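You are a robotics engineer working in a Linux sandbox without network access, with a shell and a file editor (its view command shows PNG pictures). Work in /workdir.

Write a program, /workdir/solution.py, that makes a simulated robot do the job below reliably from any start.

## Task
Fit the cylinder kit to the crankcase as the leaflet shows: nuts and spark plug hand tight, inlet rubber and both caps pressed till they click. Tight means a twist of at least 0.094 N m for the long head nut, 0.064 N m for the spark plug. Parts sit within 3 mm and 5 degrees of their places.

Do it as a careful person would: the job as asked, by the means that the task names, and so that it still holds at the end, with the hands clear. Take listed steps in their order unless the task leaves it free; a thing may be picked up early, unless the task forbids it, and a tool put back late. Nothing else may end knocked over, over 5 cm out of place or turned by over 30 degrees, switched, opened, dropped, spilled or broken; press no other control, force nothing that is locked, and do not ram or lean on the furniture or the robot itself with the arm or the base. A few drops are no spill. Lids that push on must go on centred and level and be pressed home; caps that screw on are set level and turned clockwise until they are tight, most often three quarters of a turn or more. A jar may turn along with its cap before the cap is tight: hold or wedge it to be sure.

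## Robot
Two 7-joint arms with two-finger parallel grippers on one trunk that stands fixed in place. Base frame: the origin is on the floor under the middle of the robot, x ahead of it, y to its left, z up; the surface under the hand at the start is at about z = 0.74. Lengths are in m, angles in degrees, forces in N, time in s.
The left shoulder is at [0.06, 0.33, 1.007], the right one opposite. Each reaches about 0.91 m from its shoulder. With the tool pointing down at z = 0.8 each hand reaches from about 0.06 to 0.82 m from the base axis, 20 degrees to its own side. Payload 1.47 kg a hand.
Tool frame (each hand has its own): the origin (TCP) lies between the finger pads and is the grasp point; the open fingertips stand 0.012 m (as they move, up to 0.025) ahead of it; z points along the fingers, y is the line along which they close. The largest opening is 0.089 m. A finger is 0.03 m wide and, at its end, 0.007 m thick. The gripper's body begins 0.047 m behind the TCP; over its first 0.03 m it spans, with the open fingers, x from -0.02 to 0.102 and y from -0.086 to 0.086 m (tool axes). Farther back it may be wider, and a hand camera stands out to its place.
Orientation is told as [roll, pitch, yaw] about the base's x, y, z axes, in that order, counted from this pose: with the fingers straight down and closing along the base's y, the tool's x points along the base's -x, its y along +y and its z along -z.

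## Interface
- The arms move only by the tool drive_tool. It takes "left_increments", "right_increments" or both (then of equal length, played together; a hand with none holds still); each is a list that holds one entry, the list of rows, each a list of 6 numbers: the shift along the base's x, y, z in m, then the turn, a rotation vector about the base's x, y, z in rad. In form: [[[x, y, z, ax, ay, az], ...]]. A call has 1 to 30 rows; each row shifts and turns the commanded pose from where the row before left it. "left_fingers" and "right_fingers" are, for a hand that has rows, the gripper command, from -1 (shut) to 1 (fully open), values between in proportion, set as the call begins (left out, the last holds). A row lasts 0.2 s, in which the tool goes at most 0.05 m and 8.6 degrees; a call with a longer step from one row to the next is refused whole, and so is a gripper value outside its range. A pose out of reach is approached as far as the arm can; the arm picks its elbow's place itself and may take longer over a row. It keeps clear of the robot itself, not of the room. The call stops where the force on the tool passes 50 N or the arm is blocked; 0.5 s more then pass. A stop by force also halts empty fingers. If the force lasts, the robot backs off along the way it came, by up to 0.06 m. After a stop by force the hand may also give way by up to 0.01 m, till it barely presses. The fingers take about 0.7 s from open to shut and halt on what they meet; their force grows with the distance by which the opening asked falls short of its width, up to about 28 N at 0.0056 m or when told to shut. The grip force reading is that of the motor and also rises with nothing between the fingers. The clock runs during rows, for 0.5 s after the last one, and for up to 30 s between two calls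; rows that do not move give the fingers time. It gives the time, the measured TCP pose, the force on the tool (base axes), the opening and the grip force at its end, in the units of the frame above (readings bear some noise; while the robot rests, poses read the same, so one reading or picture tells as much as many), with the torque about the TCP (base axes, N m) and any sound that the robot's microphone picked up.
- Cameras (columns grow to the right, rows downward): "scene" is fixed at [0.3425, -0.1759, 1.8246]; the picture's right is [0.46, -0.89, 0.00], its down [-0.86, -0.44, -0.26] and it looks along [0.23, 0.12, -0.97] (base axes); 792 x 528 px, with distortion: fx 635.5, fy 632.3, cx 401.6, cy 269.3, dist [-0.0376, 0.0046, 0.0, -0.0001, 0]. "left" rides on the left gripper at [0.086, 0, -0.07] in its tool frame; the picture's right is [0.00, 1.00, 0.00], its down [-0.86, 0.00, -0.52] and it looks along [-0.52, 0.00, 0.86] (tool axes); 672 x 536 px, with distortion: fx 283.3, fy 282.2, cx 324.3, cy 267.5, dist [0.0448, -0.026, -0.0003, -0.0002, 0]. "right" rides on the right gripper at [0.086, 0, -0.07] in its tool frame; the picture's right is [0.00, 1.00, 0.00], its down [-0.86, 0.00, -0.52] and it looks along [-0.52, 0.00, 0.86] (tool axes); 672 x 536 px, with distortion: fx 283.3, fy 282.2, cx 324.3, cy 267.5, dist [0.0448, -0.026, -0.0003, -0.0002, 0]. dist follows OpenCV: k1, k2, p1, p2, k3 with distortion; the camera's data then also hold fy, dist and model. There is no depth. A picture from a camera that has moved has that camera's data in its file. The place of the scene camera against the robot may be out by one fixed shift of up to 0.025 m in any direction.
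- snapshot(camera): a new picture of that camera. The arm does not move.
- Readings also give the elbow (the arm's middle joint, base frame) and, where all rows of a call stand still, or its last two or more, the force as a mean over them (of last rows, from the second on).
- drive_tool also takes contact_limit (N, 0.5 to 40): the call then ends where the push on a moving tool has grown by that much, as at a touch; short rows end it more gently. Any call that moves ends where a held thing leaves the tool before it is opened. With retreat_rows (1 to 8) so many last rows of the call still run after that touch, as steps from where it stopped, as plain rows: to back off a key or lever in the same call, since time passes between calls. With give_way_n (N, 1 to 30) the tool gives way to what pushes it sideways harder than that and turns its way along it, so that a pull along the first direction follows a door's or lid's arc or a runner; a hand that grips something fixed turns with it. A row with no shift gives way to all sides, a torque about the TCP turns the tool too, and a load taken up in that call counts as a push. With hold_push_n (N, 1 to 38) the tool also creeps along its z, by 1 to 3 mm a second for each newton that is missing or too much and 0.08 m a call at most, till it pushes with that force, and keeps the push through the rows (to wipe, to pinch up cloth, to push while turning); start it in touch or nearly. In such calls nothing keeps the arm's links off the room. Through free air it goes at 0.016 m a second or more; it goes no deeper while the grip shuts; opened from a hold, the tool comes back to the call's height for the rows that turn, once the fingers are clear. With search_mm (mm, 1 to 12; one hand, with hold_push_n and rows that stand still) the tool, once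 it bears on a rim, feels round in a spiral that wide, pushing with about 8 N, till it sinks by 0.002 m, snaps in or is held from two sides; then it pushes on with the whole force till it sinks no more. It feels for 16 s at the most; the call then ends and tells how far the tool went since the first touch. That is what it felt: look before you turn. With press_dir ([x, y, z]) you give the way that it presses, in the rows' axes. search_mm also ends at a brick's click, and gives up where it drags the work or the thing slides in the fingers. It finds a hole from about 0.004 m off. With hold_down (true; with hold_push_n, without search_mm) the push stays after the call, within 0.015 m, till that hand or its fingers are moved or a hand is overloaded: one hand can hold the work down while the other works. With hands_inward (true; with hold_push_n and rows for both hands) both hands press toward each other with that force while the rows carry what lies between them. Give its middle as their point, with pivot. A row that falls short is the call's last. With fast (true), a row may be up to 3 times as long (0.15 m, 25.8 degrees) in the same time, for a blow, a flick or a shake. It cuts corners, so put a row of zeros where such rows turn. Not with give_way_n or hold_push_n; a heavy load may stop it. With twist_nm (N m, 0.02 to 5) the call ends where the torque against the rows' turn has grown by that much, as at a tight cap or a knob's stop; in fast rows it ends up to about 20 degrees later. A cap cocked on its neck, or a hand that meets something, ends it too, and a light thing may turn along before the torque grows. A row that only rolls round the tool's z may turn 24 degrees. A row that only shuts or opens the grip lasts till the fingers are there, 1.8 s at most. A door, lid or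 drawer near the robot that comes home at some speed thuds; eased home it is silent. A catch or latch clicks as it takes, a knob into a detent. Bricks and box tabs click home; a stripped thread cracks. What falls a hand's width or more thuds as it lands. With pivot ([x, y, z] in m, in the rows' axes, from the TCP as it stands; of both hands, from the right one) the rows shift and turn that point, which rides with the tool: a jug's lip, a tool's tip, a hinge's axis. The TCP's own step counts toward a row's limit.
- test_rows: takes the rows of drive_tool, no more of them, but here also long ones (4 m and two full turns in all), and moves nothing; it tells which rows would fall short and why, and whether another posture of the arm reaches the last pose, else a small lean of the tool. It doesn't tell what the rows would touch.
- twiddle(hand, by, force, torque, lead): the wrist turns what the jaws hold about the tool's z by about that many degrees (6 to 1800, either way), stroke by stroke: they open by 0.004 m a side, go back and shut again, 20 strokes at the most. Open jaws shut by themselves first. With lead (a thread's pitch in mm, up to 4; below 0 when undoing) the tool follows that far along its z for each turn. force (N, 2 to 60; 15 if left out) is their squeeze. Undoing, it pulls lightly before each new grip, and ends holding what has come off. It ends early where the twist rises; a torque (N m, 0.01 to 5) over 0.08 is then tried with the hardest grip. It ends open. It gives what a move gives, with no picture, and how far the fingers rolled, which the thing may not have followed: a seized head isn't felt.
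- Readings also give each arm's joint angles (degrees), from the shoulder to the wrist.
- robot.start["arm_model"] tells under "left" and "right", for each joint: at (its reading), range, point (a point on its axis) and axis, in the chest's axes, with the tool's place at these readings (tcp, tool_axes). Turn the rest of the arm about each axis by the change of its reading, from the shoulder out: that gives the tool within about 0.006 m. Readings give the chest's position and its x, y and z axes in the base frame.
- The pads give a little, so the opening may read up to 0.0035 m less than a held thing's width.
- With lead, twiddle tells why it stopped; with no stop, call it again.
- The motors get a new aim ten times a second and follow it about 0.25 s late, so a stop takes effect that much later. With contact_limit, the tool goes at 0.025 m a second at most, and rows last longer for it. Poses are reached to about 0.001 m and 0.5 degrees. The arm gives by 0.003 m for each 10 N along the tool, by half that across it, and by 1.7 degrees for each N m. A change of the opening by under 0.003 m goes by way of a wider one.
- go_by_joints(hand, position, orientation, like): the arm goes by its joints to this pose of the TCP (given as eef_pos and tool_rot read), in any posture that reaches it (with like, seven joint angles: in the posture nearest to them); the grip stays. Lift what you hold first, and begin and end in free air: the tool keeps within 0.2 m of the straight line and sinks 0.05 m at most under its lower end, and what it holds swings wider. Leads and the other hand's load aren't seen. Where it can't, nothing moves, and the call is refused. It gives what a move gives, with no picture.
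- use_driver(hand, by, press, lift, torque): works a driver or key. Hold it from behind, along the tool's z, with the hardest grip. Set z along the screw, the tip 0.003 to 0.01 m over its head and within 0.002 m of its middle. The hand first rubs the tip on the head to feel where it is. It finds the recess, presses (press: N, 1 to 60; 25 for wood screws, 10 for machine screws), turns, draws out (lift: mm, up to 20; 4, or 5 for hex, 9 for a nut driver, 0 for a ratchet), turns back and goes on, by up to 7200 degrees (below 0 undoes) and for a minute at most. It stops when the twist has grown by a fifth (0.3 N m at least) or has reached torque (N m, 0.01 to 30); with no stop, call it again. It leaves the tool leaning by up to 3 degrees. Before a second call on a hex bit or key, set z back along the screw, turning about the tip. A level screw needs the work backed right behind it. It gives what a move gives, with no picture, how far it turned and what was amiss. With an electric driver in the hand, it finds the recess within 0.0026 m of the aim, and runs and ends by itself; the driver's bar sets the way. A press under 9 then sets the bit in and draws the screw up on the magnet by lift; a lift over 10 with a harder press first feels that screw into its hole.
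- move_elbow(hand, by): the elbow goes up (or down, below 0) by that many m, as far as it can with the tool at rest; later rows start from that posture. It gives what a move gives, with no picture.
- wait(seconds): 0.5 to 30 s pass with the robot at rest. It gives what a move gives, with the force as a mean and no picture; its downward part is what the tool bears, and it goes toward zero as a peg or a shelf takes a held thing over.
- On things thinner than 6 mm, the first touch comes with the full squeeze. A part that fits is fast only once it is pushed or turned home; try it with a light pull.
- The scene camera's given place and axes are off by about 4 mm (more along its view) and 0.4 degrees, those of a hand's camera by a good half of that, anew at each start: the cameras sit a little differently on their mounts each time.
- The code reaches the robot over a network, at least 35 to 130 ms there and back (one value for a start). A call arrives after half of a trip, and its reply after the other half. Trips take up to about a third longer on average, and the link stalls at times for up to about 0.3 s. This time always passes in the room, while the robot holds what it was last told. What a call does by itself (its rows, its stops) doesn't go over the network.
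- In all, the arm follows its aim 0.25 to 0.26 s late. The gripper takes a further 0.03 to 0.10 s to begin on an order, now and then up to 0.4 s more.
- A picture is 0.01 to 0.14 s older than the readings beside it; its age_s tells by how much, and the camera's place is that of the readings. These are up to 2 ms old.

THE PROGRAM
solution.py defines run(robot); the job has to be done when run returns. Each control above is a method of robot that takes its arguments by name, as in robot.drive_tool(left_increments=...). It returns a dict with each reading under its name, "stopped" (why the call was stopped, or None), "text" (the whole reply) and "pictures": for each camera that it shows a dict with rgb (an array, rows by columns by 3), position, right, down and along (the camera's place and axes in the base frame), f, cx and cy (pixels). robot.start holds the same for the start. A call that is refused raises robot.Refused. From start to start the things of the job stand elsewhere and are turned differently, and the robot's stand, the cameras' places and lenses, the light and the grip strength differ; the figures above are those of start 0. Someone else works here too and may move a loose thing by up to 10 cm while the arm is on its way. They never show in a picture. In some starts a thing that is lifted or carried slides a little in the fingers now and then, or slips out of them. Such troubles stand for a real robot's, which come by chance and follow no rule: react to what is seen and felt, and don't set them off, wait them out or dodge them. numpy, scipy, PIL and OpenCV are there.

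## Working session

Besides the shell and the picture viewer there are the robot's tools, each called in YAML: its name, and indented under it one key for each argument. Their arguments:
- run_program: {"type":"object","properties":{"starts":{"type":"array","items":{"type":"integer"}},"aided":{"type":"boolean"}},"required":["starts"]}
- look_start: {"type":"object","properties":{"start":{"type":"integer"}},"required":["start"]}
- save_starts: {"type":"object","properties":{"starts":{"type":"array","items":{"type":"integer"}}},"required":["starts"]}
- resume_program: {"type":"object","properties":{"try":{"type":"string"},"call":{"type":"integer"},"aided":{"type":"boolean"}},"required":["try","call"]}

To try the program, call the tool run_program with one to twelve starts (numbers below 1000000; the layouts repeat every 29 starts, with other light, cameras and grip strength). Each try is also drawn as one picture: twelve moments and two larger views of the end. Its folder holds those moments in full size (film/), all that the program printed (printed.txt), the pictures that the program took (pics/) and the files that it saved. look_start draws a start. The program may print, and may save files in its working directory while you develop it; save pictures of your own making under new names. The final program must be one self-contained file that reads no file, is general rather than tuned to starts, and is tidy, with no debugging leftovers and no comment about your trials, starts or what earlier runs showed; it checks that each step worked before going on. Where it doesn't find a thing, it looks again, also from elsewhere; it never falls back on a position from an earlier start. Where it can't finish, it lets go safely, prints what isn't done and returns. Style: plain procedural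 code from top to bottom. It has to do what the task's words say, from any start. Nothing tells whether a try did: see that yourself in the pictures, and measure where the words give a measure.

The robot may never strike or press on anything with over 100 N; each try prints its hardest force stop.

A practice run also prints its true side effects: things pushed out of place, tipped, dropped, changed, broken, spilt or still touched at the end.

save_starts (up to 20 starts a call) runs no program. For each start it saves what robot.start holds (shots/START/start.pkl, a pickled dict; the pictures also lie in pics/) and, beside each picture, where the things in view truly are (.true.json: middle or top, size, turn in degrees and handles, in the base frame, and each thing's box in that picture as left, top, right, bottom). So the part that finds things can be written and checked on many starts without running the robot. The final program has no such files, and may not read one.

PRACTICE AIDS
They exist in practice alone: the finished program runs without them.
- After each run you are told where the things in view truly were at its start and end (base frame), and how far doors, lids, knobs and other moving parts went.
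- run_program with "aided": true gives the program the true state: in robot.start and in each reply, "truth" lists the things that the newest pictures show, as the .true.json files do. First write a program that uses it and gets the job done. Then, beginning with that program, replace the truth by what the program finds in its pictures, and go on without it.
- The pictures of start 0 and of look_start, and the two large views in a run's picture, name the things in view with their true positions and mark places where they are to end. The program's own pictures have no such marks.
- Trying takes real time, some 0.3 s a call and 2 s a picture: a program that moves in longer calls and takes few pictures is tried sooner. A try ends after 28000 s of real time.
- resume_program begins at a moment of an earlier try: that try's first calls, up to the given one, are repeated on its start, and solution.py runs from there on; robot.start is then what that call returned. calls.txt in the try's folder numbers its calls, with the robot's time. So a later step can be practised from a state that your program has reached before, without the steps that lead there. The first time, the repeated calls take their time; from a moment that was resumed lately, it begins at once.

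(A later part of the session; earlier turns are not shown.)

run_program:
  starts: [151,180,106,113]

```text
start 151: the program ran to its end; ended at 653 s after 357 calls; force stops 0; side effects: none; picture: runs/033_start151/film.png
truly, at the start (base frame, m): crankcase stand middle [0.41, 0.08, 0.833], turned -85.0 degrees; hollow dowel middle [0.562, 0.224, 0.757], turned -48.0 degrees; hollow dowel middle [0.323, 0.207, 0.757], turned -121.0 degrees; green base gasket middle [0.368, 0.26, 0.758], turned -90.0 degrees; cylinder barrel middle [0.531, 0.5, 0.785], turned -20.0 degrees; copper head gasket middle [0.418, 0.374, 0.758], turned -90.0 degrees; cylinder head middle [0.453, -0.382, 0.758], turned -117.0 degrees; head washer middle [0.353, -0.148, 0.758], turned -93.0 degrees; head washer middle [0.351, -0.19, 0.758], turned -93.0 degrees; head washer middle [0.349, -0.232, 0.758], turned -93.0 degrees; head washer middle [0.346, -0.274, 0.758], turned -93.0 degrees; reed valve block middle [0.628, 0.359, 0.756], turned -120.0 degrees; long head nut middle [0.645, -0.35, 0.753], turned -85.0 degrees; long head nut middle [0.306, 0.037, 0.753], turned 129.0 degrees; long head nut middle [0.262, -0.204, 0.753], turned 82.0 degrees; long head nut middle [0.418, -0.227, 0.762], turned 12.0 degrees
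truly, at the end (base frame, m): crankcase stand middle [0.41, 0.08, 0.833], turned -85.0 degrees; green base gasket middle [0.407, 0.108, 0.833], turned -176.0 degrees; cylinder barrel middle [0.397, 0.108, 0.861], turned -85.0 degrees; copper head gasket middle [0.418, 0.374, 0.758], turned -90.0 degrees; cylinder head middle [0.453, -0.382, 0.758], turned -117.0 degrees; head washer middle [0.353, -0.148, 0.758], turned -93.0 degrees; head washer middle [0.351, -0.19, 0.758], turned -93.0 degrees; head washer middle [0.349, -0.232, 0.758], turned -93.0 degrees; head washer middle [0.346, -0.274, 0.758], turned -93.0 degrees; reed valve block middle [0.414, 0.027, 0.808], turned -85.0 degrees; long head nut middle [0.645, -0.35, 0.753], turned -85.0 degrees; long head nut middle [0.306, 0.037, 0.753], turned 129.0 degrees; long head nut middle [0.262, -0.204, 0.753], turned 82.0 degrees; long head nut middle [0.418, -0.227, 0.762], turned 12.0 degrees; spark plug middle [0.642, -0.2, 0.772], turned -144.0 degrees; red plug cap middle [0.281, -0.122, 0.765], turned 60.0 degrees

start 180: the program ran to its end; ended at 680 s after 360 calls; force stops 0; side effects: none; picture: runs/033_start180/film.png
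truly, at the start (base frame, m): crankcase stand middle [0.41, 0.08, 0.833], turned -85.0 degrees; hollow dowel middle [0.562, 0.224, 0.757], turned -48.0 degrees; hollow dowel middle [0.323, 0.207, 0.757], turned -121.0 degrees; green base gasket middle [0.368, 0.26, 0.758], turned -90.0 degrees; cylinder barrel middle [0.531, 0.5, 0.785], turned -20.0 degrees; copper head gasket middle [0.418, 0.374, 0.758], turned -90.0 degrees; cylinder head middle [0.453, -0.382, 0.758], turned -117.0 degrees; head washer middle [0.353, -0.148, 0.758], turned -93.0 degrees; head washer middle [0.351, -0.19, 0.758], turned -93.0 degrees; head washer middle [0.349, -0.232, 0.758], turned -93.0 degrees; head washer middle [0.346, -0.274, 0.758], turned -93.0 degrees; reed valve block middle [0.628, 0.359, 0.756], turned -120.0 degrees; long head nut middle [0.645, -0.35, 0.753], turned -85.0 degrees; long head nut middle [0.306, 0.037, 0.753], turned 129.0 degrees; long head nut middle [0.262, -0.204, 0.753], turned 82.0 degrees; long head nut middle [0.418, -0.227, 0.762], turned 12.0 degrees
truly, at the end (base frame, m): crankcase stand middle [0.41, 0.08, 0.833], turned -85.0 degrees; green base gasket middle [0.407, 0.108, 0.833], turned -176.0 degrees; cylinder barrel middle [0.398, 0.106, 0.861], turned -85.0 degrees; copper head gasket middle [0.418, 0.374, 0.758], turned -90.0 degrees; cylinder head middle [0.453, -0.382, 0.758], turned -117.0 degrees; head washer middle [0.353, -0.148, 0.758], turned -93.0 degrees; head washer middle [0.351, -0.19, 0.758], turned -93.0 degrees; head washer middle [0.349, -0.232, 0.758], turned -93.0 degrees; head washer middle [0.346, -0.274, 0.758], turned -93.0 degrees; reed valve block middle [0.414, 0.027, 0.808], turned -85.0 degrees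; long head nut middle [0.645, -0.35, 0.753], turned -85.0 degrees; long head nut middle [0.306, 0.037, 0.753], turned 129.0 degrees; long head nut middle [0.262, -0.204, 0.753], turned 82.0 degrees; long head nut middle [0.418, -0.227, 0.762], turned 12.0 degrees; spark plug middle [0.642, -0.2, 0.772], turned -144.0 degrees; red plug cap middle [0.281, -0.122, 0.765], turned 60.0 degrees

start 106: the program crashed; ended at 599 s after 283 calls; force stops 0; side effects: none; picture: runs/033_start106/film.png
truly, at the start (base frame, m): crankcase stand middle [0.658, 0.012, 0.833], turned -67.0 degrees; hollow dowel middle [0.662, 0.417, 0.748], turned -56.0 degrees; hollow dowel middle [0.698, 0.163, 0.744], turned 6.0 degrees; green base gasket middle [0.507, 0.231, 0.758], turned -90.0 degrees; cylinder barrel middle [0.627, 0.237, 0.791], turned -90.0 degrees; copper head gasket middle [0.557, 0.345, 0.758], turned -90.0 degrees; cylinder head middle [0.737, -0.163, 0.763], turned -176.0 degrees; head washer middle [0.495, -0.169, 0.758], turned -88.0 degrees; head washer middle [0.497, -0.211, 0.758], turned -88.0 degrees; head washer middle [0.498, -0.253, 0.758], turned -88.0 degrees; head washer middle [0.499, -0.295, 0.758], turned -88.0 degrees; reed valve block middle [0.767, 0.21, 0.758], turned 144.0 degrees; long head nut middle [0.47, -0.043, 0.753], turned 114.0 degrees; long head nut middle [0.472, 0.076, 0.753], turned 21.0 degrees; long head nut middle [0.602, -0.442, 0.753], turned 94.0 degrees; long head nut middle [0.496, -0.354, 0.762], turned -171.0 degrees
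truly, at the end (base frame, m): crankcase stand middle [0.658, 0.012, 0.833], turned -67.0 degrees; hollow dowel middle [0.531, -0.019, 0.744], turned 65.0 degrees; green base gasket middle [0.507, 0.231, 0.758], turned -90.0 degrees; cylinder barrel middle [0.627, 0.238, 0.791], turned -90.0 degrees; copper head gasket middle [0.557, 0.345, 0.758], turned -90.0 degrees; cylinder head middle [0.737, -0.163, 0.763], turned -176.0 degrees; head washer middle [0.495, -0.169, 0.758], turned -88.0 degrees; head washer middle [0.499, -0.295, 0.758], turned -88.0 degrees; reed valve block middle [0.767, 0.21, 0.758], turned 144.0 degrees; long head nut middle [0.47, -0.043, 0.753], turned 114.0 degrees; long head nut middle [0.472, 0.076, 0.753], turned 21.0 degrees; long head nut middle [0.602, -0.442, 0.753], turned 94.0 degrees; long head nut middle [0.496, -0.354, 0.762], turned -171.0 degrees; spark plug middle [0.721, -0.401, 0.772], turned 52.0 degrees; red plug cap middle [0.611, -0.218, 0.774], turned 100.0 degrees; inlet rubber middle [0.748, 0.377, 0.763], turned 13.0 degrees
Traceback (most recent call last):
  File "solution.py", line 1982, in run
    for step in STEPS: fit_part(step)
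                       ~~~~~~~~^^^^^^
  File "solution.py", line 1859, in <lambda>
    orig=globals()[name]; globals()[name]=lambda *a,**k: f(orig,*a,**k)
                                                         ~^^^^^^^^^^^^^
  File "solution.py", line 1897, in _
    k=[i for i,s in enumerate(STEPS) if s is step][0]; log('==',k,step.name,'call',DEV.calls); pickle.dump(_state(),open('state%02d.pk'%k,'wb')); o(step)
                                                                                                                                                  ~^^^^^^
  File "solution.py", line 1829, in fit_part
    raise Trouble(f'the {step.name} could not be fitted')
<run_path>.Trouble: the dowel could not be fitted

start 113: the program ran to its end; ended at 648 s after 401 calls; force stops 0; side effects: none; picture: runs/033_start113/film.png
truly, at the start (base frame, m): crankcase stand middle [0.349, 0.019, 0.833], turned 74.0 degrees; hollow dowel middle [0.286, 0.164, 0.748], turned 125.0 degrees; hollow dowel middle [0.525, 0.143, 0.748], turned 29.0 degrees; green base gasket middle [0.368, 0.21, 0.758], turned -90.0 degrees; cylinder barrel middle [0.627, 0.311, 0.784], turned 121.0 degrees; copper head gasket middle [0.418, 0.324, 0.758], turned -90.0 degrees; cylinder head middle [0.538, -0.151, 0.767], turned -90.0 degrees; head washer middle [0.345, -0.16, 0.758], turned -90.0 degrees; head washer middle [0.345, -0.202, 0.758], turned -90.0 degrees; head washer middle [0.345, -0.244, 0.758], turned -90.0 degrees; head washer middle [0.345, -0.286, 0.758], turned -90.0 degrees; reed valve block middle [0.34, 0.413, 0.758], turned -122.0 degrees; long head nut middle [0.586, -0.083, 0.753], turned -103.0 degrees; long head nut middle [0.558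, -0.012, 0.753], turned 59.0 degrees; long head nut middle [0.617, -0.004, 0.753], turned 81.0 degrees; long head nut middle [0.603, -0.315, 0.753], turned 82.0 degrees
truly, at the end (base frame, m): crankcase stand middle [0.349, 0.019, 0.833], turned 74.0 degrees; green base gasket middle [0.341, -0.008, 0.833], turned -107.0 degrees; cylinder barrel middle [0.35, -0.01, 0.861], turned 74.0 degrees; copper head gasket middle [0.418, 0.324, 0.758], turned -90.0 degrees; cylinder head middle [0.538, -0.151, 0.767], turned -90.0 degrees; head washer middle [0.345, -0.16, 0.758], turned -90.0 degrees; head washer middle [0.345, -0.202, 0.758], turned -90.0 degrees; head washer middle [0.345, -0.244, 0.758], turned -90.0 degrees; head washer middle [0.345, -0.286, 0.758], turned -90.0 degrees; reed valve block middle [0.363, 0.072, 0.808], turned -106.0 degrees; long head nut middle [0.586, -0.083, 0.753], turned -103.0 degrees; long head nut middle [0.558, -0.012, 0.753], turned 59.0 degrees; long head nut middle [0.617, -0.004, 0.753], turned 81.0 degrees; long head nut middle [0.603, -0.315, 0.753], turned 82.0 degrees; spark plug middle [0.353, -0.376, 0.772], turned -102.0 degrees; red plug cap middle [0.63, -0.238, 0.765], turned -6.0 degrees
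```

```bash
cd /workdir; for s in 151 180 113; do echo "### $s"; awk '/== 2/{p=1} /== 4/{p=0} /== 5/{p=1} p' runs/033_start$s/log.txt | grep -v "take #\|centre\| lower [0-9]*  \[" | cut -c1-125 | tr -s ' '; done; echo "### 106"; awk '/== 1/{p=1} p' runs/033_start106/log.txt | cut -c1-150 | tr -s ' ' | head -50
```

```text
### 151
 229 == 2 base gasket call 130
 239 look gasket l #34 was 0.69 now 0.72 [368. 260. 757.6] y0 t0.0 moved [ 0.1 -0.3 0.1] 
 239 plan l hold 0 cost 1.2 tilt 0>0 rise 32
 272 OFFSET [0. 1.3 0. ]
 277 sight #37 n1 0.38 [-0.4 0.8 8.9] tilt 4.0 NOT SEATED
 286 sight #39 n3 0.39 [-0.4 0.4 5.1] tilt 3.9 NOT SEATED
 295 sight #41 n5 0.40 [-0.3 0.8 8.1] tilt 4.2 NOT SEATED
 295 == 3 barrel call 178
 322 look barrel l #43 was 0.56 now 0.51 [520.1 472.5 785.4] y27 t90.0 moved [-0.2 -0.4 -0.5] 
 322 plan l hold (0, 0) cost 14.0 tilt 0>0 STAGE [545.6 75.3 784.8] y27 t90.0
 371 lower 8 STOP [139.1 -32.3 -45.9] F [ 0.1 -0.1 -5.3]
 392 look barrel l #47 was 1.00 now 0.54 [546.4 76. 785.2] y75 t90.0 moved [ 0.3 0.2 -1. ] 
 392 plan l hold 14 cost 2.3 tilt 35>55 rise 0
 450 sight #50 n1 0.47 [-0.6 0.7 -0.5] tilt 0.8 ok
 496 == 5 inlet rubber call 265
 511 look rubber l #57 was 0.57 now 0.61 [321.2 429.7 753.2] y88 t30.9 moved [-1.1 0.2 0. ] 
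 511 plan l hold 0 cost 0.8 tilt 31>0 rise 0
 546 ! drive_tool ['heard: snap'] stopped in row 6 (left hand): the force on the tool changed by as much as was asked; the
 546 lower 5 STOP [ 0.4 -0.2 0.8] F [0.7 0.4 1. ]
 549 sight #60 n1 0.55 [0.1 0.1 0.9] tilt 0.9 ok
 549 == 6 inlet cap call 293
 558 look et cap l #62 was 0.81 now 0.71 [577.9 -7.6 740.1] y-1 t0.0 moved [-0. 0. -0.7] 
 558 plan l hold 0 cost 0.6 tilt 0>0 rise 0
 587 lower 8 STOP [ 0.2 -0.2 1.4] F [-0.2 -0.1 1.2]
 590 bear 6 dz -0.2 [ 0.5 -0.3 1.2] F [-0.8 0.9 6.5] clicks 1
 592 bear 9 dz -0.1 [ 0.5 -0.4 1.1] F [-0.2 0.2 9.4] clicks 1
 594 ! drive_tool ['heard: snap'] 
 594 bear 12 dz -1.3 [ 0. -0.2 -0.2] F [ 0.1 1.3 11.4] clicks 2
 599 ! drive_tool ['heard: pop'] 
 599 provoked pop 1
 604 sight #65 n1 0.58 [ 0.9 -0.6 -0.1] tilt 1.3 ok
 604 PRESS inlet cap 1 2
 614 lower 8 STOP 
 616 bear 6 dz -0.2 [-2.1 0.2 5.8] clicks 1
 618 bear 10 dz -0.1 [0.3 0.9 9.6] clicks 1
 620 bear 14 dz -0.1 [-0.7 -0.3 12.8] clicks 1
 623 bear 18 dz -0.3 [-1.3 0.6 17.8] clicks 1
 625 bear 22 dz 0.0 [-0.7 0.6 21.4] clicks 1
 627 bear 26 dz -0.1 [-1.8 0.2 26.7] clicks 1
 629 PRESS inlet cap 1 2
 638 lower 8 STOP 
 640 bear 6 dz -0.2 [-0.4 -0.7 5.6] clicks 1
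 642 bear 10 dz -0.1 [ 0.8 0.7 10.7] clicks 1
 644 bear 14 dz -0.1 [-1.2 -0.2 12.9] clicks 1
 647 bear 18 dz -0.1 [-1.7 1. 17.5] clicks 1
 649 bear 22 dz -0.1 [ 0.2 1.2 20.2] clicks 1
 651 bear 26 dz -0.1 [-0.8 -0.2 25.9] clicks 1
 653 END clicks 1 False
### 180
 249 == 2 base gasket call 140
 261 look gasket l #37 was 0.69 now 0.71 [367.9 260.2 757.9] y-0 t0.0 moved [ 0.1 -0.4 0.7] 
 261 plan l hold 0 cost 1.2 tilt 0>0 rise 32
 294 OFFSET [-1.3 -0.3 0. ]
 300 sight #40 n1 0.69 [-0.4 0.2 0.2] tilt 0.3 ok
 300 == 3 barrel call 173
 329 look barrel l #42 was 0.54 now 0.47 [520.3 472.8 785.4] y80 t90.0 moved [ 0. -0. -0.2] 
 329 plan l hold (90, 0) cost 14.0 tilt 0>0 STAGE [545.6 75.3 784.8] y80 t90.0
 377 lower 8 STOP [139.4 -34.2 -46.4] F [-0.5 0. -5.3]
 397 look barrel l #46 was 1.00 now 0.53 [546.9 73.9 785.4] y91 t90.0 moved [ 0.5 0.1 -0.5] 
 397 plan l hold 14 cost 2.3 tilt 35>55 rise 0
 450 lower 18 STOP [ 0.2 -0.6 0.1] F [-0.3 -0.3 -4.2]
 453 sight #49 n1 0.41 [0.3 0.6 0.2] tilt 0.2 ok
 499 == 5 inlet rubber call 256
 513 look rubber l #56 was 0.55 now 0.58 [321.9 429.6 753.2] y87 t31.0 moved [-0. -0. 0.5] 
 513 plan l hold 0 cost 0.8 tilt 31>0 rise 0
 545 lower 5 STOP [ 0.9 -2.1 6.2] F [-0.6 0. 0.6]
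 552 feel [-1.7 0.3 5.9] F [ 2.7 0.4 -0.5] it sank and bears again, or is held from
 555 bear 6 dz -0.7 [-1.4 -0.1 5.2] F [0.5 0.9 7. ] clicks 0
 557 bear 9 dz -0.6 [-1.3 0.5 4.6] F [-1. 0.8 8.8] clicks 0
 559 bear 12 dz -0.7 [-0.9 1.2 3.9] F [-0.1 1.6 13.6] clicks 0
 561 bear 14 dz -0.3 [-0.7 1.5 3.6] F [-2. 0. 14.3] clicks 0
 564 bear 17 dz -1.6 [-0.9 1.7 2. ] F [-1. 1. 17.1] clicks 0
 568 NOT FAST
 568 sight #59 n1 0.49 [ 0.2 -0.2 1.7] tilt 0.6 ok
 568 PRESS inlet rubber 0 1
 576 lower 8 STOP 
 578 ! drive_tool ['heard: snap'] 
 578 bear 6 dz -1.4 [-0.5 -1.3 7.1] clicks 1
 580 == 6 inlet cap call 297
 589 look et cap l #61 was 0.84 now 0.85 [577.9 -7.6 740.9] y-2 t0.0 moved [-0.1 -0.2 0.6] 
 589 plan l hold 0 cost 0.6 tilt 0>0 rise 0
 610 lower 5 STOP [0.9 0.3 9.2] F [0.1 0. 0.4]
 614 feel [ 0.3 -0.5 2.1] F [-0.2 -0.2 1.3] it sank and bears again, or is held from
 616 bear 6 dz -0.7 [ 0.6 -1. 1.4] F [-0.3 0.7 4.8] clicks 1
 618 bear 9 dz -0.1 [ 0.7 -1. 1.3] F [-1.1 -0.1 8.5] clicks 1
 620 ! drive_tool ['heard: snap'] 
 620 bear 12 dz -1.7 [-0.1 -1. -0.4] F [-0.4 0.4 11.2] clicks 2
 626 ! drive_tool ['heard: pop'] 
 626 provoked pop 1
 631 sight #64 n1 0.57 [ 0.9 -0.5 -0.2] tilt 1.8 ok
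 631 PRESS inlet cap 1 2
 641 lower 8 STOP 
 643 bear 6 dz -0.2 [-0.5 -0.2 6.2] clicks 1
 645 bear 10 dz -0.1 [-1.2 0.8 10.7] clicks 1
 647 bear 14 dz -0.1 [ 0.7 0.2 14.3] clicks 1
 650 bear 18 dz -0.1 [-0.6 1.2 19. ] clicks 1
 652 bear 22 dz 0.1 [-0.1 1.3 22.9] clicks 1
 654 bear 26 dz -0.1 [-1.6 0.7 26.5] clicks 1
 656 PRESS inlet cap 1 2
 665 lower 8 STOP 
 667 bear 6 dz -0.2 [ 0.9 -0.3 5.5] clicks 1
 669 bear 10 dz -0.1 [-0.8 0.3 9.4] clicks 1
 671 bear 14 dz -0.1 [-0.2 -0.4 14.3] clicks 1
 674 bear 18 dz -0.1 [-0.1 0.7 17.6] clicks 1
 676 bear 22 dz -0.2 [-0.8 1.4 23. ] clicks 1
 678 bear 26 dz -0.1 [-0.9 0.7 24.6] clicks 1
 680 END clicks 1 False
### 113
 305 == 2 base gasket call 188
 315 look gasket l #47 was 0.66 now 0.75 [367.7 210.1 757.9] y0 t0.0 moved [-0.1 -0.5 0.8] 
 315 plan l hold 0 cost 1.2 tilt 0>0 rise 32
 345 OFFSET [ 1. -0.8 0. ]
 349 sight #50 n1 0.71 [-0.5 0.1 -0. ] tilt 0.4 ok
 349 == 3 barrel call 217
 358 look barrel l #52 was 0.73 now 0.62 [612.7 305.9 760. ] y121 t13.2 moved [ 0.2 -0.3 -1. ] 
 358 plan l hold 0 cost 1.2 tilt 13>0 rise 0
 396 sight #55 n1 0.70 [0. 0.8 0.7] tilt 0.1 ok
 487 == 5 inlet rubber call 300
 501 look rubber l #66 was 0.63 now 0.63 [600.2 113.1 747.8] y155 t0.0 moved [0.2 0.1 0.9] 
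 501 plan l hold 0 cost 0.0 tilt 0>0 rise 0
 528 ! drive_tool ['heard: snap'] 
 532 sight #69 n1 0.65 [0.6 0. 1. ] tilt 0.3 ok
 532 == 6 inlet cap call 330
 545 look et cap r #71 was 0.71 now 0.64 [ 514.4 -330.9 749. ] y-1 t0.0 moved [-0.7 0.1 -0.5] 
 545 plan r hold 0 cost 0.6 tilt 0>0 rise 0
 569 lower 7 STOP [ 0.8 -0.3 7.9] F [-0.4 -0.4 -0.6]
 576 ! drive_tool ['heard: pop'] stopped in row 3 (right hand): it sank and bears again, or is held from two sides; the co
 576 feel [ 0.1 -3.3 1.4] F [-0.2 0.4 0.8] it sank and bears again, or is held fro
 578 ! drive_tool ['heard: snap'] 
 578 bear 6 dz -0.1 [ 0.3 -1.6 1.3] F [-1.5 -0.5 7.3] clicks 1
 581 bear 9 dz -0.1 [ 0.4 -1.4 1.2] F [-1.5 -0.2 9. ] clicks 1
 583 ! drive_tool ['heard: snap'] 
 583 bear 12 dz -1.4 [-0. -1.1 -0.2] F [-1.3 0.8 10.9] clicks 2
 590 ! drive_tool ['heard: pop'] 
 590 provoked pop 1
 594 sight #74 n1 0.69 [ 0.2 -0.3 0.9] tilt 1.0 ok
 594 PRESS inlet cap 1 2
 610 lower 8 STOP 
 612 bear 6 dz -0.2 [-1. -1.1 4.8] clicks 1
 614 bear 10 dz -0.1 [-0.9 -0.5 9.9] clicks 1
 616 bear 14 dz -0.1 [-0.8 1.1 14. ] clicks 1
 619 bear 18 dz -0.2 [-1.2 0.7 18.1] clicks 1
 621 bear 22 dz -0.1 [ 0.8 1.1 20.8] clicks 1
 623 bear 26 dz -0.1 [ 0.3 -0.7 24.1] clicks 1
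 625 PRESS inlet cap 1 2
 633 lower 8 STOP 
 635 bear 6 dz -1.6 [-0.6 1.5 6.7] clicks 1
 637 bear 10 dz -0.1 [0.3 0.3 9.5] clicks 1
 639 bear 14 dz -0.1 [-1.2 0.6 13.3] clicks 1
 642 bear 18 dz -0.1 [-1.5 1.3 18. ] clicks 1
 644 bear 22 dz -0.1 [-1.3 0.5 21.3] clicks 1
 646 bear 26 dz -0.1 [ 0.3 -0.7 24.7] clicks 1
 648 END clicks 1 False
### 106
 191 == 1 dowel call 108
 206 look dowel l #31 was 0.66 now 0.37 [702.7 167.6 748. ] y-177 t79.1 moved [-2.6 3.8 4.7] 
 206 plan l hold (180, 0) cost 15.9 tilt 0>0 STAGE [572.1 -96.5 744.4] y123 t79.1
 216 take #32 still 0.02 w 24.5
 216 PRINT dowel: the dowel is no longer where it was; trying again
 233 look dowel l #34 was 0.37 now 0.39 [698.2 153.6 746.5] y-84 t97.7 moved [ 2.5 -6. -4. ] 
 233 plan l hold (270, 0) cost 17.1 tilt 0>0 STAGE [572.4 -96.4 746.5] y-54 t97.7
 252 take #35 still 0.53 w 16.5
 252 PRINT dowel: the fingers met something on their way to the dowel; trying again
 269 look dowel l #37 was 0.39 now 0.37 [687.2 166.9 750.9] y-178 t100.7 moved [-2.7 5.8 4. ] 
 269 plan l hold (0, 0) cost 17.4 tilt 0>0 STAGE [ 478.3 -101.5 747.3] y-103 t100.7
 279 take #38 still 0.02 w 24.4
 279 PRINT dowel: the dowel is no longer where it was; trying again
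 295 look dowel l #40 was 0.37 now 0.42 [698.1 153.9 746.5] y-85 t97.8 moved [ 2.7 -5.5 -4. ] 
 295 plan l hold (270, 0) cost 20.2 tilt 0>0 STAGE [575. -93.4 746.5] y-25 t97.8
 315 take #41 still 0.46 w 17.3
 315 PRINT dowel: the fingers met something on their way to the dowel; trying again
 331 look dowel l #43 was 0.42 now 0.37 [687.4 166.9 750.9] y-177 t100.5 moved [-2.4 5.6 4. ] 
 331 plan l hold (180, 8) cost 21.6 tilt 8>8 STAGE [575.7 -89.7 747.2] y3 t100.5
 345 take #44 still 0.01 w 23.7
 345 PRINT dowel: the dowel is no longer where it was; trying again
 360 look dowel l #46 was 0.37 now 0.36 [687.1 166.9 750.6] y-176 t98.4 moved [-0.3 -0.2 -0. ] 
 360 plan l hold (180, 8) cost 24.5 tilt 8>8 STAGE [537.3 -12.4 746.7] y49 t98.4
 375 take #47 still 0.03 w 24.5
 375 PRINT dowel: the dowel is no longer where it was; trying again
 390 look dowel l #49 was 0.36 now 0.33 [687. 166.9 750.5] y-176 t99.0 moved [-0.1 0.2 -0.1] 
 390 plan l hold (180, 0) cost 28.1 tilt 0>0 STAGE [447.8 152.5 746.8] y124 t99.0
 413 take #50 still 0.33 w 24.1
 413 PRINT dowel: the fingers missed the dowel; trying again
 427 look dowel l #52 was 0.33 now 0.33 [687.2 167. 750.3] y-177 t99.8 moved [ 0.2 0. -0.3] 
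 427 plan l hold (0, 0) cost 32.2 tilt 0>0 STAGE [ 478.3 -101.5 747. ] y-102 t99.8
 436 take #53 still 0.02 w 24.9
 436 PRINT dowel: the dowel is no longer where it was; trying again
 454 look dowel l #55 was 0.33 now 0.34 [687.3 167.1 750.6] y-176 t98.6 moved [0.1 0.1 0.5] 
 454 plan l hold (180, 8) cost 36.8 tilt 8>8 STAGE [575.7 -89.8 746.7] y4 t98.6
 468 take #56 still 0.10 w 23.5
 468 PRINT dowel: the dowel is no longer where it was; trying again
 482 look dowel l #58 was 0.34 now 0.29 [697.7 156.9 744.4] y88 t82.2 moved [ 2.9 -2.7 -4. ] 
 482 plan l hold (90, 0) cost 41.2 tilt 0>0 STAGE [538.8 -14.2 744.4] y-152 t82.2
 500 take #59 still 0.32 w 17.3
 500 PRINT dowel: the fingers met something on their way to the dowel; trying again
 509 look dowel l #61 was 0.29 now 0.36 [698.2 153.8 744.5] y-85 t90.0 moved [-0.1 -3. -1. ] 
 509 plan l hold (270, 8) cost 47.9 tilt 8>8 STAGE [528.5 110.2 744.5] y-85 t90.0
 530 take #62 still 0.49 w 8.3 shift [ 0.1 1.9 -0. ] off [1.8 0.7 0. ]
 540 lower 8 STOP [-149.1 83.6 -80.9] F [0.8 0.4 1.3]
 564 look dowel r #65 was 1.00 now 0.43 [528.3 108.2 746.4] y-74 t97.4 moved [-0. -1. 0.9] 
 564 plan r hold (0, 0) cost 15.3 tilt 0>0 STAGE [539. -21.2 746.4] y-14 t97.4
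 584 take #66 still 0.20 w 16.1 shift [ 0. 0.4 -2. ] off [ 0.3 1.2 -0.2]
 596 lower 8 [-138.8 -48.2 -81.1] F [-1. 0.1 0.7]
```

```bash
cd /workdir && wc -l src/*.py
```

```text
  158 src/a_geom.py
  160 src/b_parts.py
  119 src/c_fit.py
  134 src/d_arm.py
  310 src/e_find.py
  178 src/f_room.py
   99 src/g_survey.py
  253 src/h_plan.py
  180 src/i_handle.py
  138 src/j_insert.py
  117 src/k_main.py
 1846 total
```

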